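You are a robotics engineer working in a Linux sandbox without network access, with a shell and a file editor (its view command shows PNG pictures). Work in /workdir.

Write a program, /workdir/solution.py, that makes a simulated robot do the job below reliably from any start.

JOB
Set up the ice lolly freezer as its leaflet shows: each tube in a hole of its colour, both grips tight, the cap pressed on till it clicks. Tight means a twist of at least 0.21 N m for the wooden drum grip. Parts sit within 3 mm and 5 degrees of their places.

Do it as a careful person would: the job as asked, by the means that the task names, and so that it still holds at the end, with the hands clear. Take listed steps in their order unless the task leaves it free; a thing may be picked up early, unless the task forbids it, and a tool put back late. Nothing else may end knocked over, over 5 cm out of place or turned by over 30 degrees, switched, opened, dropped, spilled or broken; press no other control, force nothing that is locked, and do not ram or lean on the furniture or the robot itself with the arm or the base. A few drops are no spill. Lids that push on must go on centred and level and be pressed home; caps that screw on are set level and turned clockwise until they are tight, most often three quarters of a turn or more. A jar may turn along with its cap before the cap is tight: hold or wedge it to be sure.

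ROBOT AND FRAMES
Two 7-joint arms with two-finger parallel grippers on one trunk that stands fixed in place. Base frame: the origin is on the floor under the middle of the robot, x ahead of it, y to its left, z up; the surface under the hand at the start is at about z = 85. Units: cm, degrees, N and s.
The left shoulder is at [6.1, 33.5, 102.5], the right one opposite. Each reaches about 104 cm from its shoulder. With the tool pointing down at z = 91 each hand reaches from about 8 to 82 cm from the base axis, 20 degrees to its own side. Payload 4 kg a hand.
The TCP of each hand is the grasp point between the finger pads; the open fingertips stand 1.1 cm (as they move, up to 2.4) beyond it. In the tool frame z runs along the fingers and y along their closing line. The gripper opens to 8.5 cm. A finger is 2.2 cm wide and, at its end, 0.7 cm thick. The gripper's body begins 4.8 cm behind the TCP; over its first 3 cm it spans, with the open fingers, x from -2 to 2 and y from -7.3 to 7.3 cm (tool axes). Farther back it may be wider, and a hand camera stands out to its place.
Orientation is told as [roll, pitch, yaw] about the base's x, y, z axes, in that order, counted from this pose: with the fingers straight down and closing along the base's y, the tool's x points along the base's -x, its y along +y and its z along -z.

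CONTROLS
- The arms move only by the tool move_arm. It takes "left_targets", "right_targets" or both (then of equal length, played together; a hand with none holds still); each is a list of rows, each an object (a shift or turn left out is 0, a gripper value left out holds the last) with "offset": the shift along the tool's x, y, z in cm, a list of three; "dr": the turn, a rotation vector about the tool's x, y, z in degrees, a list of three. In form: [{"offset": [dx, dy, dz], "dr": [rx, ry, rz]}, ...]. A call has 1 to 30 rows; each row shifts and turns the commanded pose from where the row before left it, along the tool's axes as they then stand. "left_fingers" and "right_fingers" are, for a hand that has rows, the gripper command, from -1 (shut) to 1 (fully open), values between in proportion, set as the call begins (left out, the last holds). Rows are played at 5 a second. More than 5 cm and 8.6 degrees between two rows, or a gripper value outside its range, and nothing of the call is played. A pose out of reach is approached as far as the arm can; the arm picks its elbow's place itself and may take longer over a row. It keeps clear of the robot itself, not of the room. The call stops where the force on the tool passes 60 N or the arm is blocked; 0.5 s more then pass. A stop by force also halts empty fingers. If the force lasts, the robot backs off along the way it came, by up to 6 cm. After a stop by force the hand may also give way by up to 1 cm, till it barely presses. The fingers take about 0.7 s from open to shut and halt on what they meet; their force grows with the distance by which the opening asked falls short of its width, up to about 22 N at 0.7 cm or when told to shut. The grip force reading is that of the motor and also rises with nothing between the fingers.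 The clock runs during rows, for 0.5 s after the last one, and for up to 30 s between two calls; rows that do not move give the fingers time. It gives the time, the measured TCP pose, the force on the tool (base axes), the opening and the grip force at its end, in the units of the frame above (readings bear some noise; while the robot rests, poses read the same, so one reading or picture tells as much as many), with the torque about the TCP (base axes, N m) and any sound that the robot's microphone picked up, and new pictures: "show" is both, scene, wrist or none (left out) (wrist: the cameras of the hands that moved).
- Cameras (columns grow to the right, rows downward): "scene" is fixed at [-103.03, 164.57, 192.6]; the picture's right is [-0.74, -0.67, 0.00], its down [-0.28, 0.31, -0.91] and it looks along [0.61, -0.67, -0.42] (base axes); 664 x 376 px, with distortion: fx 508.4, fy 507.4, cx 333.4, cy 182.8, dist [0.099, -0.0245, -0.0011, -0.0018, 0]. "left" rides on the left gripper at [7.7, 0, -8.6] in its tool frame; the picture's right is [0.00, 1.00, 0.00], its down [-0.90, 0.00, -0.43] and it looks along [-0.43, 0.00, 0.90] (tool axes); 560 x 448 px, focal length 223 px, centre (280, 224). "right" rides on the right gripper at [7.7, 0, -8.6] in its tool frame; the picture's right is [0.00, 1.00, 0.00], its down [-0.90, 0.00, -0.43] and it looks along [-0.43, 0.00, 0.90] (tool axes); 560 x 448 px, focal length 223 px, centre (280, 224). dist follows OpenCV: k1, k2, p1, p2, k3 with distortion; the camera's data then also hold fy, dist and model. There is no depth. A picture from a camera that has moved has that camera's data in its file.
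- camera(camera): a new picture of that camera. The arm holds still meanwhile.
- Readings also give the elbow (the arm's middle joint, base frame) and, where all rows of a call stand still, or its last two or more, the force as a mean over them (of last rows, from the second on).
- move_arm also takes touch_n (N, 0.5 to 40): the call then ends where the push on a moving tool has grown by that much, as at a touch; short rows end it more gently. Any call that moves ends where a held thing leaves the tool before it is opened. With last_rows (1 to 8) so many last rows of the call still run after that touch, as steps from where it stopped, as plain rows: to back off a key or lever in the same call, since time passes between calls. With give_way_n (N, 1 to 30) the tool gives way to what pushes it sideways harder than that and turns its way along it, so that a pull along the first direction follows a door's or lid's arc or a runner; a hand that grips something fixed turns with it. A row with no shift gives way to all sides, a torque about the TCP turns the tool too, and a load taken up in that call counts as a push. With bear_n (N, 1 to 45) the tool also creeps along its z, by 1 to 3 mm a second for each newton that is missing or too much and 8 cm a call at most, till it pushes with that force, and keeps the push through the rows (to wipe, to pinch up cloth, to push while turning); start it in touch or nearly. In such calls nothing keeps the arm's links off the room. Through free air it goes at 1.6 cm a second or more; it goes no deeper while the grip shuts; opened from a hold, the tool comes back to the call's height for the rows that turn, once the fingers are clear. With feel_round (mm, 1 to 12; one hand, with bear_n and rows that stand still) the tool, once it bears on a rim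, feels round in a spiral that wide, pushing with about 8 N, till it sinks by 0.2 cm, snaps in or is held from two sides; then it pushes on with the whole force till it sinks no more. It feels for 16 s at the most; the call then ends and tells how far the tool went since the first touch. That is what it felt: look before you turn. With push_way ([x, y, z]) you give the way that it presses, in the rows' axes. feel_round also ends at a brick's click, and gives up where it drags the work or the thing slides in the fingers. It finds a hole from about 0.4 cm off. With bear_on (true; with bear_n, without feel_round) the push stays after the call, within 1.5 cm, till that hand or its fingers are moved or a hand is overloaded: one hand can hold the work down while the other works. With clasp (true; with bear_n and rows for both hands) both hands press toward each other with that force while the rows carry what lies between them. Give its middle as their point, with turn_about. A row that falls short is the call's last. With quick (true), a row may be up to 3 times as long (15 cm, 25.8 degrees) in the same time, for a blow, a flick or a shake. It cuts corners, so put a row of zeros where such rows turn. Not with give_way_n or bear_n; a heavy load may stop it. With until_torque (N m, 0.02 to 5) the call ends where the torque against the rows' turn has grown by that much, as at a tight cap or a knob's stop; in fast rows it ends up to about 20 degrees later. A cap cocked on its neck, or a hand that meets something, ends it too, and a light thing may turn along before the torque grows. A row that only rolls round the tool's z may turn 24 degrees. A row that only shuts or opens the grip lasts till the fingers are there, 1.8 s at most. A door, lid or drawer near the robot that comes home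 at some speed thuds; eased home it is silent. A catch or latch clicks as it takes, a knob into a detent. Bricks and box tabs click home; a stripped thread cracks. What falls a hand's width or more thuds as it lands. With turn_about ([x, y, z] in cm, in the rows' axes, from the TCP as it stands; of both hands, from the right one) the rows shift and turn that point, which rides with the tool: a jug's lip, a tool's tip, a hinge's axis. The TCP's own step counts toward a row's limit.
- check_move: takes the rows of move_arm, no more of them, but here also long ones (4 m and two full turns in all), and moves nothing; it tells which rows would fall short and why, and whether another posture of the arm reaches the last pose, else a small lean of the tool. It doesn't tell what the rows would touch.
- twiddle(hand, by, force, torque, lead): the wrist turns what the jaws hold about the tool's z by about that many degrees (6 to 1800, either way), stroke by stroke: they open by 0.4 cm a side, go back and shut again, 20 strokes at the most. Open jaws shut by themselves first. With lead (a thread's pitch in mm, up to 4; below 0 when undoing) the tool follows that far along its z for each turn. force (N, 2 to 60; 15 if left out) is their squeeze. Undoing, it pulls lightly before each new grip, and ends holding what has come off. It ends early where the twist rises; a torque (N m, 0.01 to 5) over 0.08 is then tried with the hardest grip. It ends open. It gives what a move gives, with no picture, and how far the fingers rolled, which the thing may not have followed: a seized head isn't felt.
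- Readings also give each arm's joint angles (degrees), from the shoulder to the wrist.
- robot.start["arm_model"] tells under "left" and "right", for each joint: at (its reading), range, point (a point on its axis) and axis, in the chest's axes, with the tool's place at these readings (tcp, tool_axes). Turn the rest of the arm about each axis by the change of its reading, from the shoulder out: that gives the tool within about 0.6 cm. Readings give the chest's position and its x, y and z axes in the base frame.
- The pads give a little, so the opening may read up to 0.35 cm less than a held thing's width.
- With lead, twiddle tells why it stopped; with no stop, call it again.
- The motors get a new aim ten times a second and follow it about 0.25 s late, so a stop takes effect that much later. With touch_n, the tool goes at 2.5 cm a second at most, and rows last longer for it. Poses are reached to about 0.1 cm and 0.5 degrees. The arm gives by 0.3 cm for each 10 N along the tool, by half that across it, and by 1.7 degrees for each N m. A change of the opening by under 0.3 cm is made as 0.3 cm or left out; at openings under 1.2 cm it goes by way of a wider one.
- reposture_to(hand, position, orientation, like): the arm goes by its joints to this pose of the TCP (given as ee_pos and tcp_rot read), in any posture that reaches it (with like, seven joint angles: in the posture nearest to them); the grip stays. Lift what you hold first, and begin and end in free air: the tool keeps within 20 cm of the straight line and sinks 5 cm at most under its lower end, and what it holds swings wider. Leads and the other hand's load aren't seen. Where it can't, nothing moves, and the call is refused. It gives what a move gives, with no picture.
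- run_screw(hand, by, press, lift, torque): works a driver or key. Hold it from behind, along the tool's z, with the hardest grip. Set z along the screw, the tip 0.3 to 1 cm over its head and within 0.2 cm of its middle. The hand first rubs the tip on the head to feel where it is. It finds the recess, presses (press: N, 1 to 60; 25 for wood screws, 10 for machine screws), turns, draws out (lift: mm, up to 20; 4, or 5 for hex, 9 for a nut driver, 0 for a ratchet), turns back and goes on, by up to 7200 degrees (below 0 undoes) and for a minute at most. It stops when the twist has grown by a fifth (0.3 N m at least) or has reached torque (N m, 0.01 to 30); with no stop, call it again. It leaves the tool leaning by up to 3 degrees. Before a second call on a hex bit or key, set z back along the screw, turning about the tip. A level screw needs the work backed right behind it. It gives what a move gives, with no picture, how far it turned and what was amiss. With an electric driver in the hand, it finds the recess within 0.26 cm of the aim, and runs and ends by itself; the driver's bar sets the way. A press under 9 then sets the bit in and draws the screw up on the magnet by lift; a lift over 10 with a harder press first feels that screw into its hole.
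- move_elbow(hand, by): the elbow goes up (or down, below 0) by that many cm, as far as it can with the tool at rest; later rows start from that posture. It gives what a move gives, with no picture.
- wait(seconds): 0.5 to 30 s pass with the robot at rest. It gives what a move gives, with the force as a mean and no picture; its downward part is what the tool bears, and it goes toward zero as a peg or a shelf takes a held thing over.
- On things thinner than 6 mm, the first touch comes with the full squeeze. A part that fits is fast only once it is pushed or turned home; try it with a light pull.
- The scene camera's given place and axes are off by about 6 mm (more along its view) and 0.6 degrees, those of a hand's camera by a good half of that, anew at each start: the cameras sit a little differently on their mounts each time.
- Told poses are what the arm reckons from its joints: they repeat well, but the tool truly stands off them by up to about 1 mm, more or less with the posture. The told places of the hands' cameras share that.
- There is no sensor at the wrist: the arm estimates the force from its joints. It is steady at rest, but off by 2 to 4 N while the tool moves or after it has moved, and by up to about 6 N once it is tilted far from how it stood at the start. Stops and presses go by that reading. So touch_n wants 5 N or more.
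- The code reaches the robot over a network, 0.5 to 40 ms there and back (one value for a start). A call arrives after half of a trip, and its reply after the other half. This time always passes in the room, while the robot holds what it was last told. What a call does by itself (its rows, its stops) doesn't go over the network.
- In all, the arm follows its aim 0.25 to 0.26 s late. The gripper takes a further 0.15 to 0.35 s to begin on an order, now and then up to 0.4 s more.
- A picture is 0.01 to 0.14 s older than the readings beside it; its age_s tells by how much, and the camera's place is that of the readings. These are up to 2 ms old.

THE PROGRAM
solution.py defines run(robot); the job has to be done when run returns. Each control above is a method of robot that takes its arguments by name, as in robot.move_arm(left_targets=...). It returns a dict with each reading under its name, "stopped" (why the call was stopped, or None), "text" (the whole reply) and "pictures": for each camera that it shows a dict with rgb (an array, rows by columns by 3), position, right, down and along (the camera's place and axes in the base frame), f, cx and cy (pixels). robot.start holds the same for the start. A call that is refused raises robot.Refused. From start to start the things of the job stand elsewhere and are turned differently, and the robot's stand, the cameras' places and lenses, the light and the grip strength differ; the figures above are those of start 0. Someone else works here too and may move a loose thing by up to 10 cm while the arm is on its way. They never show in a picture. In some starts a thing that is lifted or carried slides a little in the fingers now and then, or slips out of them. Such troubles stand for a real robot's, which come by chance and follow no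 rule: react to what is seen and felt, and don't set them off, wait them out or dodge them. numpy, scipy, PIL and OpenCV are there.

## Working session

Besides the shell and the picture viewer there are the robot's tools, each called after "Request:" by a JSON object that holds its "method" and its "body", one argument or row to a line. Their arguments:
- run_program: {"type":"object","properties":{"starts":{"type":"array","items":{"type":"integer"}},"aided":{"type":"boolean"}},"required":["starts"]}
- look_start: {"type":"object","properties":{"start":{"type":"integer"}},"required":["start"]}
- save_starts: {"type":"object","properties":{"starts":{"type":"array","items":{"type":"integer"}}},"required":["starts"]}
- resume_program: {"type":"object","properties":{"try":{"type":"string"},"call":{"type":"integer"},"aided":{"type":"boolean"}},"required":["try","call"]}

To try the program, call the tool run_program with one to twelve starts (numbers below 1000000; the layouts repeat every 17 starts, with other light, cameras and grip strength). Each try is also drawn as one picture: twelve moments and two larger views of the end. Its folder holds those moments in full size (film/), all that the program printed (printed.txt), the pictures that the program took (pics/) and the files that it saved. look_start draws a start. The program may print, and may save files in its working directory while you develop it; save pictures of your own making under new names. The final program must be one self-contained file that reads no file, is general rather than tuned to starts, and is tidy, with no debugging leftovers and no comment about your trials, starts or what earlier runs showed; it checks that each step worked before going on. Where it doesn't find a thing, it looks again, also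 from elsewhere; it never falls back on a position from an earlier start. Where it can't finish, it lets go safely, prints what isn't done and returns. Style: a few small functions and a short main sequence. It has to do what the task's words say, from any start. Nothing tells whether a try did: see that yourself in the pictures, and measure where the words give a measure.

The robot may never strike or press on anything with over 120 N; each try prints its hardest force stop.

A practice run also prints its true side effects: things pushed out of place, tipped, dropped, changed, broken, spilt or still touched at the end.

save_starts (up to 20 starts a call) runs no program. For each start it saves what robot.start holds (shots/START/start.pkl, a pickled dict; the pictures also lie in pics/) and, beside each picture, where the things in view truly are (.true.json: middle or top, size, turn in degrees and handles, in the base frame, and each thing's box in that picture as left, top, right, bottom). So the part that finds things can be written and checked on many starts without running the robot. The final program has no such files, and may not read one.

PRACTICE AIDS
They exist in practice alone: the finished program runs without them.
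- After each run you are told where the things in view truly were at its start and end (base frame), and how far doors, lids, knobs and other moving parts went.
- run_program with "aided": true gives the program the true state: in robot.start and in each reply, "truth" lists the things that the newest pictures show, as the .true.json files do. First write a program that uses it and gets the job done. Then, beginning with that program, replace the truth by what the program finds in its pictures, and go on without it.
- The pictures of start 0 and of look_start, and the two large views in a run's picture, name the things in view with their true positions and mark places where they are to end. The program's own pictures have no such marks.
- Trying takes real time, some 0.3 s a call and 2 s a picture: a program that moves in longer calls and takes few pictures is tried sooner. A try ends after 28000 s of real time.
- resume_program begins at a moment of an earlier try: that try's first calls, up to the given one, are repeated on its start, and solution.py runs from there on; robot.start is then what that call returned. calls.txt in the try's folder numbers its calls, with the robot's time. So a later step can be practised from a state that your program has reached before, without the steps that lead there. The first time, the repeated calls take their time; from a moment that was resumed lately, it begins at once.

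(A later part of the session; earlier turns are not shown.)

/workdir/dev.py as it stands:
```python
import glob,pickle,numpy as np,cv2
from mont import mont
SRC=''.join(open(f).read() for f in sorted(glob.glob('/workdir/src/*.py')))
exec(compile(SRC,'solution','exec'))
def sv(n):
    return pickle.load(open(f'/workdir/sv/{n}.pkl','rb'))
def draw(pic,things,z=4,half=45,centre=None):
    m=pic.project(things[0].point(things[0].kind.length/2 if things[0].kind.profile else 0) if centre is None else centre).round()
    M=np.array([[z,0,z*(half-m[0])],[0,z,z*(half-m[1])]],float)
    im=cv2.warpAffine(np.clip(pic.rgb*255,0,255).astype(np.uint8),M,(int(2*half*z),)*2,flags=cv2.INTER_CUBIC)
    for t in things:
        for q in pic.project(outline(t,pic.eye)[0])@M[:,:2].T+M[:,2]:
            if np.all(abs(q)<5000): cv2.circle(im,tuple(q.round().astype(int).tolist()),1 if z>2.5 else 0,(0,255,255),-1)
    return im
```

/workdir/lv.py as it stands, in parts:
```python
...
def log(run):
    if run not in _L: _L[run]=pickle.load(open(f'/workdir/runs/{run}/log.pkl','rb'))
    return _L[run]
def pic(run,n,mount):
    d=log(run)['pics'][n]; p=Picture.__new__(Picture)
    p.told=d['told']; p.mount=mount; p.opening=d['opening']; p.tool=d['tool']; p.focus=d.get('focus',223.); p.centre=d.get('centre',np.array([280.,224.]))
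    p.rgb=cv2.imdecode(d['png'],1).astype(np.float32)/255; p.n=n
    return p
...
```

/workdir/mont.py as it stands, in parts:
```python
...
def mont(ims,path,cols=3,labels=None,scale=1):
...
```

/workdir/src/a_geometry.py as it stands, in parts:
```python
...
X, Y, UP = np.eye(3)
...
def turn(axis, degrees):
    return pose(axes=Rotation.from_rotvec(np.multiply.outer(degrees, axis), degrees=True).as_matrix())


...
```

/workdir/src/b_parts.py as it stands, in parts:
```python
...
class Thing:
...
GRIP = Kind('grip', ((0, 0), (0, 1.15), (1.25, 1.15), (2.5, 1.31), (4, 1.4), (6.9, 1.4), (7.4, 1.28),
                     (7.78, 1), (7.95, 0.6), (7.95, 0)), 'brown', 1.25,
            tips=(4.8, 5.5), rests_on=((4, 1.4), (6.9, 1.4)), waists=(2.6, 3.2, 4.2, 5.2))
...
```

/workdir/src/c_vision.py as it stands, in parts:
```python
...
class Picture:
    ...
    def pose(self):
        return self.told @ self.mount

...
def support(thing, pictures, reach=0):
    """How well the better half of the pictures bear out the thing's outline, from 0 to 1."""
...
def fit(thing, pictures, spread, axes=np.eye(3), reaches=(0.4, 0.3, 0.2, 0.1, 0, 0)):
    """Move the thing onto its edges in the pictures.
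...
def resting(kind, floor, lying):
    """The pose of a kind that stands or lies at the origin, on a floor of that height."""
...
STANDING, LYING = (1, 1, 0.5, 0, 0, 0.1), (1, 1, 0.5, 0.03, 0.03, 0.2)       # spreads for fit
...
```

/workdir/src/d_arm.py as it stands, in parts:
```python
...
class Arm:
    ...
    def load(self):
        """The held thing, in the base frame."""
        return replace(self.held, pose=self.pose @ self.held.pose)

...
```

```bash
cd /workdir && cat src/f_job.py; cat hooks.py; cat build.sh
```

```text
# ------------------------------------------------------------------ the job

LOOSE = {GRIP: 2, BASKET: 1, CAP: 1, CUP: 1, **dict.fromkeys(TUBES, 4)}


class Bench:
    """The two arms and all that is known to stand in their reach."""

    def __init__(self, robot):
        self.things, self.placed, self.refuted = [Thing(TABLE, np.eye(4), 1)], [], []
        self.left, self.right = self.arms = [Arm(robot, side, self.things) for side in ('left', 'right')]
        self.left.other, self.right.other = self.right, self.left
        self.faults = (Trouble, robot.Refused)
        self.surveys = 0
        self.taken = []           # the things picked up, as they stood or lay

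    @property
    def carrier(self):
        return next((arm for arm in self.arms if arm.held), None)

    def loose(self, kind):
        """The things of a kind that are still to be placed; of more than there can be, the surest."""
        things = [thing for thing in self.things if thing.kind is kind and thing not in self.placed and thing.score]
        left = LOOSE.get(kind, 1) - sum(thing.kind is kind for thing in self.placed)
        return sorted(things, key=lambda thing: -thing.score)[:left]

    def take_stock(self, arm, found):
        """List what an arm has found in place of what it found before. What once proved wrong counts less."""
        self.refuted += [thing for thing in self.things if not thing.score]
        self.things[:] = [thing for thing in self.things
                          if thing in self.placed or thing.score and thing not in arm.found] + found
        arm.found = found
        for thing in found:
            thing.score *= 0.6 ** sum(old.kind is thing.kind and overlap(thing, old) for old in self.refuted)
            if thing.kind is RACK:
                thing.pose = thing.pose @ turn(UP, 180 * (thing.pose[0, 0] < 0))
                thing.pose[2, 3] = RACK_TOP
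        for thing, rack in product([thing for thing in found if thing.kind in LOOSE], self.things):
            if rack.kind is RACK:
                settle(thing, rack)
        self.things[:] = [thing for thing in self.things if thing.score > SURE or thing in self.placed
                          or thing in self.loose(thing.kind)]

    def the(self, kind):
        for thing in self.things:
            if thing.kind is kind:
                return thing
        raise Trouble(f'the {kind.name} was not found')


def settle(thing, rack):
    """Set a loose thing that is near them down on the table, or on the rack's board where that is under it."""
    points = skin(thing)[:, :3]
    x, y, _, _, long, wide, _ = BOARD
    over = (abs(apply(inverse(rack.pose), points)[:, :2] - (x, y)) < (long - 0.5, wide - 0.5)).all(1)
    rise = (np.where(over, BOARD_TOP, TABLE_TOP) - points[:, 2]).max()
    thing.pose[2, 3] += rise * (rise > -2)


def track_freezer(bench, pictures, area):
    """If the freezer has been moved, move all that is on it likewise."""
    plate = bench.the(PLATE)
    for seen in find([PLATE], pictures, area, [(plate.pose[2, 3] - PLATE.lift, False)], 2)[:1]:
        seen.pose[2, 3] = plate.pose[2, 3]
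        move = max(seen.pose @ turn(UP, (0, 180)) @ inverse(plate.pose), key=np.trace)
        if norm(seen.middle - plate.middle) > 0.3 or abs(move[0, 1]) > 0.02:
            for thing in bench.placed:
                thing.pose = move @ thing.pose


def survey(bench, arm, thorough=False):
    """Look over an arm's half of the table, each time from a little elsewhere, and list what is there.

    A thorough search also takes in faint things, and things that lie on top of the rack or the plate.
    """
    bench.surveys += 1
    rows, half = ((10, 34, 58), (24, 78)) if arm is bench.left else ((10, -14, -38), (-55, 24))
    spots = [(32, y) for y in rows] + [(52, y) for y in rows[::-1]]
    arm.fingers(8.5)
    pictures = [arm.look((x, y, TABLE_TOP) + 3 * heading(137 * bench.surveys), 39) for x, y in spots]
    rests = [*product((TABLE_TOP, BOARD_TOP), (False, True))] + thorough * [(RACK_TOP, True), (PLATE_TOP, True)]
    found = find(LOOSE, pictures, [(10, half[0]), (68, half[1])], rests, least=LIKELY if thorough else SURE)
    area = (15, min(rows) - 15), (65, max(rows) + 15)
    if arm is bench.left and bench.placed:
        track_freezer(bench, pictures, area)
    else:
        for kind in (DRUM, PLATE) if arm is bench.left else (RACK,):
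            found += find([kind], pictures, area, [(BOARD_TOP, False)], 2)[:1]
    bench.take_stock(arm, found)


def calibrate(arm, plate):
    """Find how the arm's camera truly sits, from views of the plate's rings from all round."""
    out = arm.bearing(plate.middle)
    pictures, seen = [], plate
    for facing, lean, distance in ((0, None, 30), (55, 150, 24), (110, 90, 26), (110, -90, 24),
                                   (-55, -150, 26), (-110, -90, 26), (-110, 90, 24)):
        lean = 0 * UP if lean is None else 0.4 * heading(out + lean)
        pictures.append(arm.look(plate.middle, distance, lean, out + facing))
        seen = fit(seen, pictures, STANDING + (0.3, 0.3, 0.4, 0.006, 0.006, 0.006), reaches=(0.7, 0.5, 0.3, 0.2, 0.1, 0, 0))
    if min(support(seen, [picture]) for picture in pictures) < SURE:
        arm.mount[:] = np.eye(4)
        raise Trouble('the views of the plate do not agree')
    return seen


def measure_drum(bench):
    drum = bench.the(DRUM)
    drum.pose[2, 3] = BOARD_TOP + DRUM.lift
    out = bench.left.bearing(drum.middle)
    pictures = [bench.left.look(drum.middle, 27, facing=out + facing) for facing in (0, 90, 180, -90)]
    seen = fit(drum, pictures, (1, 1, 0.03, 0, 0, 0.1), reaches=(0.7, 0.5, 0.3, 0.2, 0.1, 0, 0))
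    if seen.score < 1.5 * SURE:
        raise Trouble('the drum is not where it was')
    drum.pose = seen.pose
    return drum


def sight(bench, kind, place, distance):
    """Look straight down at a feature near a place in the plate's axes: how well it shows, and where."""
    plate = bench.the(PLATE)
    target = (plate.pose @ pose(place))[:3, 3]
    picture = bench.left.look(target, distance, facing=angle_about(UP, X, target - plate.middle + 1e-3 * X))
    base = close_up(plate, picture)
    seen = fit(Thing(kind, base.pose @ pose(place)), [picture], (0.1, 0.1, 0, 0, 0, 0), reaches=(0.1, 0.1, 0, 0))
    return seen.score, (inverse(base.pose) @ seen.pose)[:3, 3] if seen.score > SURE else place


def apart(place, things):
    return min((norm((place - thing.middle)[:2]) for thing in things), default=np.inf)


def free_holes(bench, kind):
    seats = [Seat(kind, bench.the(RACK), pose(hole - RACK.lift * UP), RACK.lift) for hole in RACK_HOLES]
    return [seat for seat in seats if apart(seat.pose[:3, 3], bench.things[1:]) > 2]


def make_room(bench, things):
    """Stand the tube that is most in the way of the things in a free hole of the rack, farther off."""
    tubes = [thing for kind in TUBES for thing in bench.loose(kind) if thing not in things and not thing.lying]
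    for tube in sorted(tubes, key=lambda tube: apart(tube.middle, things))[:1]:
        for seat in sorted(free_holes(bench, tube.kind), key=lambda seat: -apart(seat.pose[:3, 3], things))[:1]:
            if apart(tube.middle, things) < min(11, apart(seat.pose[:3, 3], things) - 2):
                insert(in_hand(bench, [tube], seat), seat)
                tube.pose = seat.pose
                bench.things.append(tube)
                return
    raise Trouble('the next part is not in sight and in reach')


def free_places(bench, kind):
    """Seats for a kind to stand on, where things have been taken from."""
    seats = []
    for thing in bench.taken:
        x, y, _ = thing.middle
        place = pose((x, y, skin(thing)[:, 2].min() + kind.lift), np.eye(3) if thing.lying else thing.pose[:3, :3])
        if gaps(place, skin(Thing(kind, np.eye(4))), bench.things).min() > -0.4:
            seats.append(Seat(kind, Thing(TABLE, place), np.eye(4), 8))
    return seats


def set_aside(bench):
    """Put the held thing down: as it lay if it is held by its waist, a tube in the rack, others on a free place."""
    arm, kind = bench.carrier, bench.carrier.held.kind
    seats = free_holes(bench, kind) if kind in TUBES else free_places(bench, kind)
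    if arm.by_waist or not seats:
        seats = [Seat(kind, Thing(TABLE, bench.taken[-1].pose), np.eye(4), 8)]
    insert(arm, min(seats, key=lambda seat: seat_turn(arm, seat, Grasp(arm.held.pose, arm.opening))[0]))


def in_hand(bench, things, seat):
    """Have one of the things held by its head, unless a hand holds one already; tell which arm has it."""
    if not bench.carrier:
        while not (choice := plan(bench.arms, things, seat)):
            make_room(bench, things)
        arm, thing, *_ = choice
        bench.taken.append(thing)
        arm.other.park()
        take(*choice)
    return hand_over(bench.carrier, seat) if bench.carrier.by_waist else bench.carrier


def seated(bench, seat, pictures):
    """Whether the pictures show the seat well filled. What they show there, well or not, is listed."""
    kind, tilt = seat.kind, 0.03 * (seat.kind is PLATE)
    due = Thing(replace(kind, colour=None) if kind.lines else kind, seat.pose, sunk=seat.depth * (seat.place[2, 3] < 0))
    seen = fit(due, pictures, (0.3, 0.3, 0.3, tilt, tilt, 0.03))
    bench.things[:] = [thing for thing in bench.things if thing.kind is not kind or apart(due.middle, [thing]) > 1.5]
    if sorted(support(seen, [picture]) for picture in pictures)[-2] < (1.25 * SURE if kind.lines else 0.8 * LIKELY):
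        return False
    seen.kind = kind
    bench.things.append(seen)
    off = seen.middle - due.middle
    if norm(off[:2]) > 0.45 or not -1.2 < off[2] < 0.45 or seen.pose[2, 2] < np.cos(np.radians(1.2)):
        return False
    if kind is not PLATE:
        seen.pose = seat.pose
    bench.placed.append(seen)
    return True


def install(bench, seat):
    """Fill a seat with a loose thing of its kind, first of all one that sits there badly."""
    due, things = Thing(seat.kind, seat.pose), bench.loose(seat.kind)
    things = [thing for thing in things if apart(due.middle, [thing]) < 1.5] or things
    for _ in range(3):
        try:
            if seated(bench, *insert(in_hand(bench, things, seat), seat)):
                return
        except Trouble as trouble:
            print('Trouble:', trouble)
        if not (bench.carrier and bench.carrier.held.kind is seat.kind):
            break
    if not bench.carrier:
        bench.things.append(due)          # it may have landed there all the same
        top, out = due.point(seat.kind.length), bench.left.bearing(due.middle)
        if seated(bench, seat, [bench.left.look(top, 24, 0.55 * heading(out + a), out) for a in (100, 0, -100)]):
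            return
    raise Trouble(f'the {seat.kind.name} is not in its place')


def first_look(bench):
    if not bench.surveys:
        survey(bench, bench.left)
    plate = bench.the(PLATE)
    plate.pose = calibrate(bench.left, plate).pose


def set_plate(bench):
    drum = measure_drum(bench)
    install(bench, Seat(PLATE, drum, pose(0.4 * UP), 1.8))
    bench.placed.append(drum)


def second_look(bench):
    calibrate(bench.right, bench.the(PLATE))
    survey(bench, bench.right)
    survey(bench, bench.left)


def set_grip(bench, rank):
    plate = bench.the(PLATE)
    _, top = sight(bench, STUD, sorted(STUD_TOPS, key=lambda stud: -plate.pose[1, :3] @ stud)[rank], 16)
    install(bench, Seat(GRIP, plate, pose(top - 0.9 * UP), 0.9))


def tighten(bench):
    """Screw the grip that stands on its stud down till the wrist feels the torque."""
    arm, grip, grasp = bench.left, bench.placed[-1], grasps(GRIP, False)[0]
    arm.other.park()
    tools = grip.pose @ turn(UP, np.arange(0, 360, 15)) @ inverse(grasp.hold)
    tool = tools[abs(arm.posture(tools)[:, -1]).argmin()]
    arm.fly(pose(7 * UP) @ tool)
    arm.fingers(grasp.width + SLACK)
    with retreat(arm, UP, arm.aim):
        if arm.slide(tool, 0.5, touch=8):
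            raise Trouble('the fingers met something on the way to the grip')
    for _ in range(6):
        if stopped := arm.call('twiddle', hand=arm.side, by=900, force=15, torque=0.3, lead=1.25):
            break
    arm.aim, arm.opening = arm.pose, arm.width
    arm.shift(8 * UP)
    if 'torque' not in (stopped or ''):
        raise Trouble('the grip does not come tight')


def set_basket(bench):
    install(bench, Seat(BASKET, bench.the(PLATE), pose(-4.1 * UP), 6.1))


def set_cap(bench):
    _, top = sight(bench, NECK, 3.6 * UP, 16)
    install(bench, Seat(CAP, bench.the(PLATE), pose(top - UP), 1))


def press(bench):
    """Push the cap down with the fingertips till it clicks."""
    arm, cap = bench.left, bench.placed[-1]
    arm.other.park()
    grasp = Grasp(pose((0, 0, finger_tips(1.5))) @ turn(Y, 180) @ pose(-CAP.length * UP), 1.5)
    _, spin = best_turn(arm, cap, grasp, 5, [thing for thing in bench.things if thing.kind not in (CAP, BASKET)])
    tool = cap.pose @ spin @ inverse(grasp.hold)
    arm.fly(pose(5 * UP) @ tool)
    arm.fingers(1.5)
    arm.slide(pose(0.6 * UP) @ tool)
    for force in (25, 40):
        arm.shift(-2.5 * UP, 0.1, touch=force)
        if heard := 'snap' in arm.reply['text'] or 'click' in arm.reply['text']:
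            break
    arm.slide(pose(7 * UP) @ tool)
    if not heard:
        raise Trouble('the cap does not click')


def set_tube(bench, tube, hole):
    install(bench, Seat(tube, bench.the(PLATE), pose(hole - 8.4 * UP), 8.4))


def set_cup(bench):
    _, top = max((sight(bench, HOLDER, top, 26) for top in HOLDER_TOPS), key=lambda seen: seen[0])
    install(bench, Seat(CUP, bench.the(PLATE), pose(top - 2.25 * UP), 2.25))


STEPS = [('finding the plate', first_look), ('the plate', set_plate), ('finding the small parts', second_look),
         ('the far grip', set_grip, 0), ('tightening the far grip', tighten),
         ('the near grip', set_grip, 1), ('tightening the near grip', tighten),
         ('the basket', set_basket), ('the cap', set_cap), ('pressing the cap', press),
         *((f'one {tube.name}', set_tube, tube, hole) for tube in TUBES for hole, colour in HOLES if colour == tube.colour),
         ('the cup', set_cup)]


def persist(bench, step, *arguments):
    """Do a step, and tell whether it worked. After trouble, empty the hands, look round again and have another go."""
    for attempt in range(6):
        try:
            if bench.carrier:
                set_aside(bench)
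            if attempt:
                for arm in bench.arms:
                    survey(bench, arm, thorough=attempt > 1)
            step(bench, *arguments)
            return True
        except bench.faults as trouble:
            print('Trouble:', trouble)
    return False


def stand_clear(bench):
    """Put down whatever is still held, and take both hands away from the freezer."""
    with suppress(*bench.faults):
        if bench.carrier:
            set_aside(bench)
    for arm in bench.arms:
        with suppress(*bench.faults):
            if arm.held and arm.shift(-30 * UP, 0.4, touch=6):
                let_go(arm, 12 * UP)
            arm.park()


def run(robot):
    bench = Bench(robot)
    steps = list(STEPS)
    while steps and persist(bench, *steps[0][1:]):
        steps.pop(0)
    stand_clear(bench)
    print('Not done: ' + ', '.join(name for name, *_ in steps) if steps else 'The freezer is set up.')


# ================= development hooks (not part of the final program)
import pickle as _pk, time as _tm, traceback as _tb
np.set_printoptions(precision=2, suppress=True, linewidth=200)
_log = {'pics': [], 'fits': []}; START = {}
_now = [0.0]
def _say(*a): print(f'[{_now[0]:.0f}]', *a, flush=True)
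def _d(t): return f"{t.kind.name} {t.middle.round(2)} ax{t.pose[:3,2].round(2)} s{t.score:.2f}"
_call = Arm.call
def _call2(self, control, **kw):
    try:
        return _call(self, control, **kw)
    except self.robot.Refused as e:
        _say('REFUSED', e, {k: np.round(v, 1) for k, v in kw.items() if k in ('position', 'orientation', 'like')}, self.other.pose[:3, 3]); raise
    finally:
        r = self.reply; _now[0] = r['time']
        rows = kw.get(self.side + '_targets', [])
        extra = {k: v for k, v in kw.items() if k in ('touch_n', 'feel_round', 'bear_n', self.side + '_fingers')}
        notes = [l for l in r['text'].split('\n') if l.startswith(('heard', 'stopped', 'fingers rolled', 'strokes')) or 'feel' in l or 'felt' in l or 'short' in l or 'first touch' in l]
        if rows != [{}] or extra:
            _say('   ', self.side[0], control[:6], len(rows), extra or '', self.pose[:3, 3], 'F', np.array(r[self.side + '_contact_force']), 'w', self.width, 'q', self.joints.round().astype(int), *notes)
Arm.call = _call2
_picture = Arm.picture
def _picture2(self):
    p = _picture(self); p.n = len(_log['pics']); p.tool = self.pose
    _log['pics'].append(dict(side=self.side, told=p.told, opening=p.opening, focus=p.focus, centre=p.centre, tool=self.pose, time=_now[0],
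                             png=cv2.imencode('.png', np.clip(p.rgb * 255, 0, 255).astype(np.uint8))[1]))
    return p
Arm.picture = _picture2
_fit = fit; _quiet = [0]
def fit(thing, pictures, spread, *a, **k):
    out = _fit(thing, pictures, spread, *a, **k)
    if not _quiet[0]:
        _log['fits'].append(dict(kind=thing.kind.name, start=thing.pose.copy(), end=out.pose.copy(), pics=[p.n for p in pictures], mount=pictures[0].mount.copy(), score=out.score, sunk=thing.sunk, spread=spread))
        rv = Rotation.from_matrix(out.pose[:3, :3] @ thing.pose[:3, :3].T).as_rotvec(degrees=True)
        _say(f"  fit#{len(_log['fits'])-1}", _d(out), 'moved', out.middle - thing.middle, rv.round(1), 'pics', [p.n for p in pictures])
    return out
def _wrap(name, before=None, after=None, quiet=False):
    f = globals()[name]
    def g(*a, **k):
        if before: _say(name, before(*a, **k))
        t0 = _tm.process_time(); _quiet[0] += quiet
        try: out = f(*a, **k)
        finally: _quiet[0] -= quiet
        if after: _say(name, '->', after(out, *a), f'({_tm.process_time()-t0:.1f}s)')
        return out
    globals()[name] = g
def _hold(h): return f"lean {np.degrees(np.arctan2(h[0,2],-h[2,2])):.1f} foot {h[:3,3].round(2)}"
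_wrap('find', quiet=True)
_wrap('survey', after=lambda o, b, a, *k: a.side + ''.join('\n        ' + _d(t) for t in b.things if t not in b.placed))
_wrap('calibrate', after=lambda o, a, p: f"{a.mount[:3,3]} {Rotation.from_matrix(a.mount[:3,:3]).as_rotvec(degrees=True)} {_d(o)}")
_wrap('plan', after=lambda o, *a: o and f"{o[0].side} {_d(o[1])} {_hold(o[2].hold)} spin {np.degrees(np.arctan2(o[3][1,0],o[3][0,0])):.0f}")
_check = check_hold
def check_hold(arm, picture):
    before = arm.held.pose.copy(); _quiet[0] += 1; t0 = _tm.process_time()
    try: _check(arm, picture)
    finally: _quiet[0] -= 1
    score = support(arm.load, [picture])
    _log['fits'].append(dict(kind=arm.held.kind.name, start=arm.pose @ before, end=arm.load.pose, pics=[picture.n], mount=picture.mount.copy(), score=score, sunk=-np.inf, spread='hold'))
    _say(f"check_hold #{len(_log['fits'])-1}", arm.held.kind.name, _hold(before), '->', _hold(arm.held.pose), f's{score:.2f} ({_tm.process_time()-t0:.1f}s)')
_wrap('lower', after=lambda o, a, g, d: f'short {o:.2f} aside {(a.pose-g)[:2,3]}')
_wrap('sight', after=lambda o, *a: f'{o[0]:.2f} {o[1]}')
_wrap('install', before=lambda b, s: '======== ' + s.kind.name, after=lambda o, b, s: _d(b.placed[-1]))
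_wrap('seated', after=lambda o, *a: o)
_wrap('set_aside', before=lambda b: b.taken[-1].kind.name)
_wrap('make_room', before=lambda b, t: '')
_KINDS = {k.name: k for k in [*LOOSE, DRUM, PLATE, RACK, TABLE]}
_persist = persist; _steps = []; RESUME = None; STOP_AFTER = 999
def _save(b):
    ix = lambda ts: [b.things.index(t) for t in ts if t in b.things]
    return dict(time=_now[0], things=[(t.kind.name, t.pose.copy(), t.score, t.sunk) for t in b.things], placed=ix(b.placed), surveys=b.surveys,
                arms=[(a.mount.copy(), a.aim.copy(), a.opening, ix(a.found)) for a in b.arms])
def persist(bench, step, *a):
    n = len(_steps)
    if RESUME and n < len(RESUME):
        if n == 0:
            c = RESUME[-1]; bench.things[:] = [Thing(_KINDS[k], p, s, u) for k, p, s, u in c['things']]
            bench.placed[:] = [bench.things[i] for i in c['placed']]; bench.surveys = c['surveys']; _now[0] = c['time']
            for arm, (m, aim, o, f) in zip(bench.arms, c['arms']): arm.mount[:] = m; arm.aim, arm.opening, arm.found = aim, o, [bench.things[i] for i in f]
        _steps.append(RESUME[n])
        return True
    if n >= STOP_AFTER: raise KeyboardInterrupt
    t0 = _now[0]
    out = _persist(bench, step, *a)
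    _steps.append(_save(bench))
    _say('STEP', n, step.__name__, out, f'in {_now[0] - t0:.0f}')
    _pk.dump(_steps, open('steps.pkl', 'wb'))
    return out
_run = run
def run(robot):
    if RESUME: robot.start = dict(START, **{k: v for k, v in robot.start.items()})
    try: _run(robot)
    except KeyboardInterrupt: pass
    except Exception: print(_tb.format_exc()[-700:])
    _pk.dump(_log, open('log.pkl', 'wb'))
    print('\n'.join(['.' * 79] * 0) + ' ' * 3000, '\nEND', _now[0])
#!/bin/bash
cd /workdir; cat src/*.py > solution.py; [ "$1" = final ] || cat hooks.py >> solution.py; python -m py_compile solution.py && wc -l solution.py
```

```bash
cd /workdir && cat t16.py; echo ------; cat lv.py; echo ------; cat fake.py; echo -----; cat tr.sh lg.sh sh.sh ed.py; ls runs | tail -12
```

```text
from lv import *
np.set_printoptions(precision=2,suppress=True,linewidth=200)
K={k.name:k for k in [*LOOSE, DRUM, PLATE, RACK, TABLE]}
def M(m): return f"{m[:3,3]} {Rotation.from_matrix(m[:3,:3]).as_rotvec(degrees=True)}"
for r in sys.argv[1:]:
    L=log(r)['pics']; st=pickle.load(open(f'runs/{r}/steps.pkl','rb'))[2]; m=st['arms'][1][0].copy()
    rs=[i for i,p in enumerate(L) if p['side']=='right'][:13]
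    C=[pic(r,n,m) for n in rs[:7]]; S=[pic(r,n,m) for n in rs[7:]]
    T=[Thing(K[k],p.copy(),s) for k,p,s,u in st['things']]
    plate=next(t for t in T if t.kind is PLATE); tubes=[t for t in T if t.kind in TUBES+[GRIP,CUP] and t.middle[1]<24]
    def sc(): 
        v=np.array([fit(t,S,LYING if t.lying else STANDING).score for t in tubes]); return f'{v.min():.2f} {v.mean():.2f}'
    print(r[-2:],M(m),sc(),end=' | ')
    for _ in range(3): plate=fit(plate,C+S,STANDING+(0.3,0.3,0.4,0.006,0.006,0.006),reaches=(0.3,0.2,0.1,0,0))
    print(M(m),sc(),f'plate {plate.score:.2f}',np.array([support(plate,[p]) for p in C+S]))
------
"""view fits of a run's log: python lv.py RUN fitno[:picidx] ..."""
from dev import *
import sys
KINDS={k.name:k for k in [*LOOSE,DRUM,PLATE,RACK,STUD,HOLDER,NECK]}
_L={}
def log(run):
    if run not in _L: _L[run]=pickle.load(open(f'/workdir/runs/{run}/log.pkl','rb'))
    return _L[run]
def pic(run,n,mount):
    d=log(run)['pics'][n]; p=Picture.__new__(Picture)
    p.told=d['told']; p.mount=mount; p.opening=d['opening']; p.tool=d['tool']; p.focus=d.get('focus',223.); p.centre=d.get('centre',np.array([280.,224.]))
    p.rgb=cv2.imdecode(d['png'],1).astype(np.float32)/255; p.n=n
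    return p
def getfit(run,k):
    f=log(run)['fits'][k]; m=f['mount'].copy()
    return Thing(KINDS[f['kind']],f['start'].copy(),0,f['sunk']),Thing(KINDS[f['kind']],f['end'].copy(),f['score'],f['sunk']),[pic(run,n,m) for n in f['pics']],f['spread']
if __name__=='__main__':
    ims=[];labs=[];z,half,cols=2,80,4
    for a in sys.argv[1:]:
        if '_start' in a: run=a; continue
        if '=' in a: exec(a); continue
        k,*i=map(int,a.split(':')); s,e,P,_=getfit(run,k)
        for p in ([P[j] for j in i] or P): ims.append(draw(p,[e],z=z,half=half)); labs.append(f'{run[-3:]} #{k} p{p.n} {e.score:.2f}')
    mont(ims,'/workdir/v/a.png',cols=cols,labels=labs)
------
"""dry run of the planning: no pictures, no physics"""
import glob,pickle,sys,time,numpy as np,cv2,traceback
cv2.setNumThreads(1)
np.set_printoptions(precision=1,suppress=True,linewidth=200)
exec(compile(''.join(open(f).read() for f in sorted(glob.glob('/workdir/src/*.py'))),'solution','exec'))
V='-v' in sys.argv
class Robot:
    class Refused(Exception): pass
    def __init__(s,n):
        s.start=pickle.load(open(f'shots/{n}/start.pkl','rb')); s.r=dict(s.start); s.r['stopped']=None; s.r['text']='snap'; s.n=0; s.travel=0
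    def P(s,side):
        return pose(s.r[side+'_ee_pos'],Rotation.from_euler('xyz',s.r[side+'_tcp_rot'],degrees=True).as_matrix()@DOWN)
    def set(s,side,T):
        s.r[side+'_ee_pos']=T[:3,3].copy(); s.r[side+'_tcp_rot']=Rotation.from_matrix(T[:3,:3]@DOWN).as_euler('xyz',degrees=True)
        q=ARMS[side].posture(T); g=ARMS[side].sign; s.r[side+'_joint angles']=np.array([-g*q[0],q[1],0,q[2],g*q[3],q[4],g*q[5]])
        e=abs(ARMS[side].tool_at(q)-T).max(); s.n+=1
        if e>0.01: print('   FK off',side,round(e,1),T[:3,3],q)
    def move_arm(s,**k):
        side='left' if 'left_targets' in k else 'right'; T=s.P(side)
        s.travel+=len(k[side+'_targets'])/5+0.5
        assert all(norm(np.array(r.get('offset',(0,0,0))))<5 and norm(np.array(r.get('dr',(0,0,0))))<8.6 for r in k[side+'_targets'])
        for r in k[side+'_targets']: T=T@nudge(np.r_[r.get('offset',(0,0,0)),np.radians(r.get('dr',(0,0,0)))])
        s.set(side,T)
        if side+'_fingers' in k:
            w=(k[side+'_fingers']+1)*4.25; s.r[side+'_gripper_width']=w if w>0.1 else s.r[side+'_gripper_width']-SLACK
        return dict(s.r)
    def reposture_to(s,hand,position,orientation,like):
        s.set(hand,pose(position,Rotation.from_euler('xyz',orientation,degrees=True).as_matrix()@DOWN))
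        if 0: print('      hop',hand,np.array(position),np.array(like).round())
        return dict(s.r)
    def move_elbow(s,**k): return dict(s.r)
    def twiddle(s,**k): return dict(s.r,stopped='torque')
ARMS={}
_init=Arm.__init__
def init(s,robot,side,things): _init(s,robot,side,things); ARMS[side]=s
Arm.__init__=init
Arm.picture=lambda s: s.side
def fit(t,*a,**k): return replace(t,score=0.6)
def support(*a): return 0.6
def check_hold(*a): pass
KINDS={k.name:k for k in [*LOOSE,DRUM,PLATE,RACK]}
def find(kinds,pics,area,*a,**k):
    F=[Thing(KINDS[k],p.copy(),s) for k,p,s in FOUND[pics[0]=='left'] if KINDS[k] in kinds]
    if N==3 and BASKET in kinds and pics[0]=='left': F.append(Thing(BASKET,frame(np.array([33.26,66.23,87.22])-3.85*unit(np.array([.49,.87,.11])),[.49,.87,.11],-UP),.5))
    F=[t for i,t in enumerate(F) if not any(overlap(t,o) for o in F[:i])]
    return [t for t in F if (t.middle[:2]>area[0]).all() and (t.middle[:2]<area[1]).all() and not any(t.pose[:2,3].round(3).tolist()==g for g in GONE)]
def _hold(h): return f"{np.degrees(np.arctan2(h[0,2],-h[2,2])):.0f}"
_take=take
def take(arm,thing,grasp,spin):
    GONE.append(thing.pose[:2,3].round(3).tolist())
    c=best_turn(arm,thing,grasp,HOVER,[o for o in arm.obstacles() if o is not thing])[0]
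    if V or thing.lying or arm.other.held or c>0.5 or abs(grasp.hold[2,2])<0.9: OUT.append(f"{arm.side[0]}:{thing.kind.name[:3]}{'~' if thing.lying else ''}{_hold(grasp.hold)}/{c:.1f}")
    else: OUT.append(arm.side[0])
    return _take(arm,thing,grasp,spin)
_insert=insert
def insert(arm,seat):
    c=seat_turn(arm,seat,Grasp(arm.held.pose,arm.opening))[0]; OUT[-1]+=(f'>{c:.1f}' if c>1.2 else '')+'(RACK)'*(seat.base.kind is RACK)
    return _insert(arm,seat)
_route=Arm.route; LACK=[]
def route(self,goal):
    balls = np.vstack([hand_balls(self.opening)] + ([skin(self.held)] if self.held else []))
    ends, obstacles = np.array([self.pose, goal]), self.obstacles()
    names=[t.kind.name for t in obstacles for b in t.kind.blocks]
    try: chain=_route(self,goal)
    except Trouble:
        g=gaps(ends, balls, obstacles)
        print('route',self.side,self.pose[:3,3],self.joints.round(),goal[:3,3],self.posture(goal).round(),g.min(0),[names[i] for i in g.argmin(0)]); raise
    path = self.tool_at(np.linspace(chain[:-1], chain[1:], 40).reshape(-1, 6)); g=gaps(path,balls,obstacles)
    far=norm(path[:, None, :3, 3] - ends[:, :3, 3]).min(1)
    if (far>8).any():
        m=g[:,far>8]; LACK.append(m.min())
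        if m.min()<1.5: OUT.append(f'[{m.min():.1f} {names[m.min(1).argmin()]}]')
    return chain
Arm.route=route
_plan=plan
def plan(arms,things,seat):
    c=_plan(arms,things,seat)
    if not c and V:
        for arm,thing in product(arms,things):
            ob=[o for o in arm.obstacles() if o is not thing]; names=[t.kind.name for t in ob for b in t.kind.blocks]; R=[]
            for grasp in grasps(seat.kind,thing.lying):
                tools = thing.pose @ turn(UP, np.arange(0, 360, 180 if thing.lying else 15)) @ inverse(grasp.hold)
                path = pose(np.multiply.outer((0, 0.12, 0.25, 0.45, 0.7, 1), HOVER * way_off(thing, tools))) @ tools
                g=gaps(path,hand_balls(grasp.width+SLACK),ob).min(1); st=arm.strain(path).max(0); k=(g.min(0)-100*np.isinf(st)).argmax()
                R.append((g[:,k].min()-100*np.isinf(st[k]),f"{arm.side} {thing.middle} {thing.pose[:3,2]} {_hold(grasp.hold)} strain {st[k]:.1f} {arm.posture(tools[k]).round()} gap {g[:,k].min():.2f} {names[g[:,k].argmin()]}"))
            for r in sorted(R)[::-1][:2]: print(r[1])
    return c
def persist(bench,step,*a): step(bench,*a); return True
def close_up(p,*a): return p
def track_freezer(*a): pass
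for N in [int(a) for a in sys.argv[1:] if a[0]!='-']:
    FOUND=pickle.load(open(f'sv/f{N}.pkl','rb')); GONE=[]; OUT=[]; t0=time.process_time(); r=Robot(N)
    try: run(r)
    except Exception as e: OUT.append('FAIL '+repr(e)+' '+' '.join(f.name for f in traceback.extract_tb(e.__traceback__)[1:])); 
    print(N,' '.join(OUT),f'cpu {time.process_time()-t0:.0f} calls {r.n} travel {r.travel:.0f}',flush=True)
-----
#!/bin/bash
for d in /workdir/runs/$1_start*; do echo "== ${d##*start}: $(grep -E "^Trouble|REFUSED|Error|Not done|set up|make_room|set_aside" $d/printed.txt | sed -E 's/^Trouble: (the )?//; s/^\[[0-9]+\] //' | cut -c1-60 | uniq -c | sed -E 's/^ +1 //; s/^ +//' | head -${2:-12} | tr '\n' ';')"; done
#!/bin/bash
# lg.sh RUN [pattern]: the main lines of a run's log
grep -v '^ *$' /workdir/runs/$1/printed.txt | grep -E "${2:-Trouble|REFUSED|STEP|Error|feel|left the|END}" | cut -c1-${W:-200}
#!/bin/bash
# sh.sh RUN pattern before after [nth]
grep -v '^ *$' /workdir/runs/$1/printed.txt > /tmp/p.txt; N=$(grep -n -E "$2" /tmp/p.txt | sed -n "${5:-1}p" | cut -d: -f1)
sed -n "$((N-$3)),$((N+$4))p" /tmp/p.txt | sed -E "s/ F \[[^]]*\]//; s/stopped in row [0-9]+ \(.* hand\): the force.*/STOP/; s/ +/ /g" | cut -c1-${W:-165}; echo
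def sub(f,a,b):
    f='/workdir/'+(f if '.' in f else __import__('glob').glob(f'/workdir/src/{f}_*.py')[0][9:])
    s=open(f).read(); assert s.count(a)==1,(f,a,s.count(a)); open(f,'w').write(s.replace(a,b))
def between(f,a,b,new):
    f='/workdir/'+(f if '.' in f else __import__('glob').glob(f'/workdir/src/{f}_*.py')[0][9:])
    s=open(f).read(); i=s.index(a); j=s.index(b,i+1) if b else len(s); open(f,'w').write(s[:i]+new+s[j:])
019_start53
019_start57
019_start59
019_start60
020_start46
020_start48
020_start49
020_start50
020_start57
020_start58
020_start59
020_start60
```

```bash
cd /workdir && export OMP_NUM_THREADS=1; ./lg.sh 020_start49 "Trouble|STEP|plan|check_hold|set_aside|lower|install" | sed -n 8,40p; echo; ./lg.sh 020_start57 "Trouble|STEP|plan|make_room|set_aside|install|  grip |  rack " | sed -n 8,60p
```

```text
[259] STEP 2 second_look True in 116
[285] install ======== grip
[285] plan -> right grip [57.35  3.04 87.36] ax[ 0.12  0.99 -0.05] s0.49 lean 105.0 foot [-2.51  0.    0.88] spin 180 (0.9s)
[310] check_hold #23 grip lean 105.1 foot [-2.53  0.    0.87] -> lean 105.1 foot [-2.53  0.    0.87] s0.12 (0.4s)
[310] plan -> left grip [ 38.11  -0.12 118.01] ax[0.   0.79 0.61] s0.00 lean 0.0 foot [-0.   0.   7.2] spin -90 (0.3s)
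Trouble: the grip is not where it was
[319] check_hold #25 grip lean 105.1 foot [-2.53  0.    0.87] -> lean 105.1 foot [-2.53  0.    0.87] s0.09 (0.4s)
[319] plan -> left grip [ 37.91   0.05 118.  ] ax[-0.01  0.79  0.61] s0.00 lean 0.0 foot [-0.   0.   7.2] spin -90 (0.3s)
Trouble: the grip is not where it was
[324] check_hold #27 grip lean 105.1 foot [-2.53  0.    0.87] -> lean 105.1 foot [-2.53  0.    0.87] s0.11 (0.4s)
[324] plan -> left grip [ 38.02  -0.03 118.01] ax[0.   0.79 0.61] s0.00 lean 0.0 foot [-0.   0.   7.2] spin -90 (0.3s)
Trouble: the grip is not where it was
Trouble: the grip is not in its place
[328] set_aside grip
[334] check_hold #29 grip lean 105.1 foot [-2.53  0.    0.87] -> lean 105.1 foot [-2.53  0.    0.87] s0.01 (0.5s)
[340] lower -> short 6.75 aside [-0.03 -0.06] (0.0s)
[358] lower -> short 6.45 aside [-0.08 -0.11] (0.0s)
Trouble: the grip does not go in
[359] set_aside grip
[360] check_hold #30 grip lean 105.1 foot [-2.53  0.    0.87] -> lean 105.1 foot [-2.53  0.    0.87] s0.01 (0.3s)
[366] lower -> short 6.43 aside [-0.02  0.04] (0.0s)
[384] lower -> short 6.19 aside [-0.16  0.24] (0.0s)
Trouble: the grip does not go in
[385] set_aside grip
[386] check_hold #31 grip lean 105.1 foot [-2.53  0.    0.87] -> lean 105.1 foot [-2.53  0.    0.87] s0.01 (0.4s)
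[392] lower -> short 6.22 aside [-0.05  0.08] (0.0s)
[410] lower -> short 6.05 aside [ 0.06 -0.11] (0.0s)
Trouble: the grip does not go in
[411] set_aside grip
[412] check_hold #32 grip lean 105.1 foot [-2.53  0.    0.87] -> lean 105.1 foot [-2.53  0.    0.87] s0.01 (0.3s)
[418] lower -> short 6.07 aside [-0.07  0.  ] (0.0s)
[436] lower -> short 5.96 aside [-0.14 -0.15] (0.0s)
Trouble: the grip does not go in

        grip [ 47.9  -17.11  87.22] ax[-0.95 -0.31 -0.01] s0.59
        grip [56.26 -8.93 87.14] ax[ 0.86  0.52 -0.04] s0.49
        rack [ 33.13 -20.12  90.4 ] ax[0. 0. 1.] s0.53 (34.0s)
        grip [ 47.9  -17.11  87.22] ax[-0.95 -0.31 -0.01] s0.59
        grip [56.26 -8.93 87.14] ax[ 0.86  0.52 -0.04] s0.49
        rack [ 33.13 -20.12  90.4 ] ax[0. 0. 1.] s0.53
[278] STEP 2 second_look True in 124
[303] install ======== grip
[303] plan -> right grip [ 47.9  -17.11  87.22] ax[-0.95 -0.31 -0.01] s0.59 lean -90.0 foot [2.6 0.  1.3] spin 0 (1.2s)
Trouble: the grip is not where it was
Trouble: the grip is not in its place
        grip [56.26 -8.93 87.14] ax[ 0.86  0.52 -0.04] s0.49
        rack [ 33.13 -20.12  90.4 ] ax[0. 0. 1.] s0.53
        grip [56.24 -8.94 87.15] ax[ 0.85  0.52 -0.04] s0.52
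        rack [ 33.06 -20.12  90.4 ] ax[0. 0. 1.] s0.53 (24.9s)
[440] install ======== grip
[440] plan -> right grip [56.24 -8.94 87.15] ax[ 0.85  0.52 -0.04] s0.52 lean 90.0 foot [-2.6  0.   1.3] spin 180 (0.7s)
[464] plan -> left grip [ 38.07   0.   117.92] ax[-0.01  0.69  0.72] s0.00 lean 0.0 foot [-0.   0.   7.2] spin -90 (0.3s)
[498] install -> grip [ 40.58  21.03 103.2 ] ax[ 0. -0.  1.] s0.67 (2.3s)
[498] STEP 3 set_grip True in 220
[633] STEP 4 tighten True in 134
[639] install ======== grip
[639] plan -> None (0.0s)
[639] make_room 
Trouble: the next part is not in sight and in reach
Trouble: the grip is not in its place
        rack [ 33.06 -20.12  90.4 ] ax[0. 0. 1.] s0.53
        rack [ 33.13 -20.12  90.4 ] ax[0. 0. 1.] s0.54 (31.1s)
[767] install ======== grip
[767] plan -> None (0.0s)
[767] make_room 
Trouble: the next part is not in sight and in reach
Trouble: the grip is not in its place
        rack [ 33.13 -20.12  90.4 ] ax[0. 0. 1.] s0.54
        rack [ 33.13 -20.1   90.4 ] ax[0. 0. 1.] s0.54 (51.7s)
[904] install ======== grip
[904] plan -> None (0.0s)
[904] make_room 
Trouble: the next part is not in sight and in reach
Trouble: the grip is not in its place
        rack [ 33.13 -20.1   90.4 ] ax[0. 0. 1.] s0.54
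        grip [ 43.01 -16.85  87.24] ax[-0.97 -0.26 -0.01] s0.23
        rack [ 33.15 -20.1   90.4 ] ax[0. 0. 1.] s0.55 (49.7s)
[1038] install ======== grip
[1038] plan -> None (1.8s)
[1038] make_room 
[1038] plan -> right orange tube [ 38.15 -12.61  91.3 ] ax[0. 0. 1.] s0.47 lean 0.0 foot [-0.   0.  11.4] spin -150 (0.3s)
[1078] plan -> None (1.9s)
[1078] make_room 
[1078] plan -> right orange tube [ 38.14 -22.61  91.3 ] ax[0. 0. 1.] s0.47 lean 0.0 foot [-0.   0.  11.4] spin 180 (0.4s)
[1110] plan -> None (1.9s)
[1110] make_room 
Trouble: the next part is not in sight and in reach
```

```bash
cd /workdir && export OMP_NUM_THREADS=1; python t16.py 020_start59 020_start46 020_start57
```

```text
59 [-0.1  -0.02 -0.04] [-0.28 -0.35  0.68] 0.36 0.41 | [-0.15  0.02 -0.02] [-0.19  0.21 -0.25] 0.44 0.58 plate 0.78 [0.58 0.71 0.78 0.65 0.6  0.59 0.78 0.65 0.   0.   0.   0.76 0.85]
46 [0.03 0.51 0.22] [-0.16  0.37 -0.17] 0.35 0.56 | [0.06 0.55 0.23] [-0.07  0.19  0.03] 0.36 0.59 plate 0.79 [0.76 0.8  0.77 0.72 0.77 0.74 0.77 0.82 0.   0.   0.   0.   0.79]
57 [0.06 0.14 0.22] [-0.42  0.24 -0.17] 0.44 0.53 | [0.11 0.14 0.22] [-0.42  0.04  0.  ] 0.50 0.58 plate 0.83 [0.82 0.85 0.82 0.79 0.8  0.75 0.78 0.77 0.   0.   0.   0.78 0.87]
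```

```bash
cd /workdir && export OMP_NUM_THREADS=1; cat > t17.py <<'E'
from lv import *
np.set_printoptions(precision=2,suppress=True,linewidth=200)
r='020_start57'
L=log(r)['pics']; st=pickle.load(open(f'runs/{r}/steps.pkl','rb')); m=st[2]['arms'][1][0].copy()
idx=[i for i,p in enumerate(L) if p['side']=='right' and 904<p['time']<1038][:6]
P=[pic(r,n,m) for n in idx]
rest=resting(GRIP,85.8,True)
g=Thing(GRIP,pose((43.01,-16.85,0))@turn(UP,195)@rest)
g=fit(g,P,LYING); print(idx,g.middle,g.score,[round(support(g,[p]),2) for p in P])
mont([draw(p,[g],z=3,half=50) for p in P],'/workdir/v/a.png',cols=3,labels=[str(p.n) for p in P])
pickle.dump(g.pose,open('g57.pkl','wb'))
E
python t17.py
```

```text
[110, 111, 112, 113, 114, 115] [ 42.98 -16.86  87.29] 0.39571767664077956 [np.float64(0.17), np.float64(0.12), np.float64(0.16), np.float64(0.37), np.float64(0.47), np.float64(0.34)]
```

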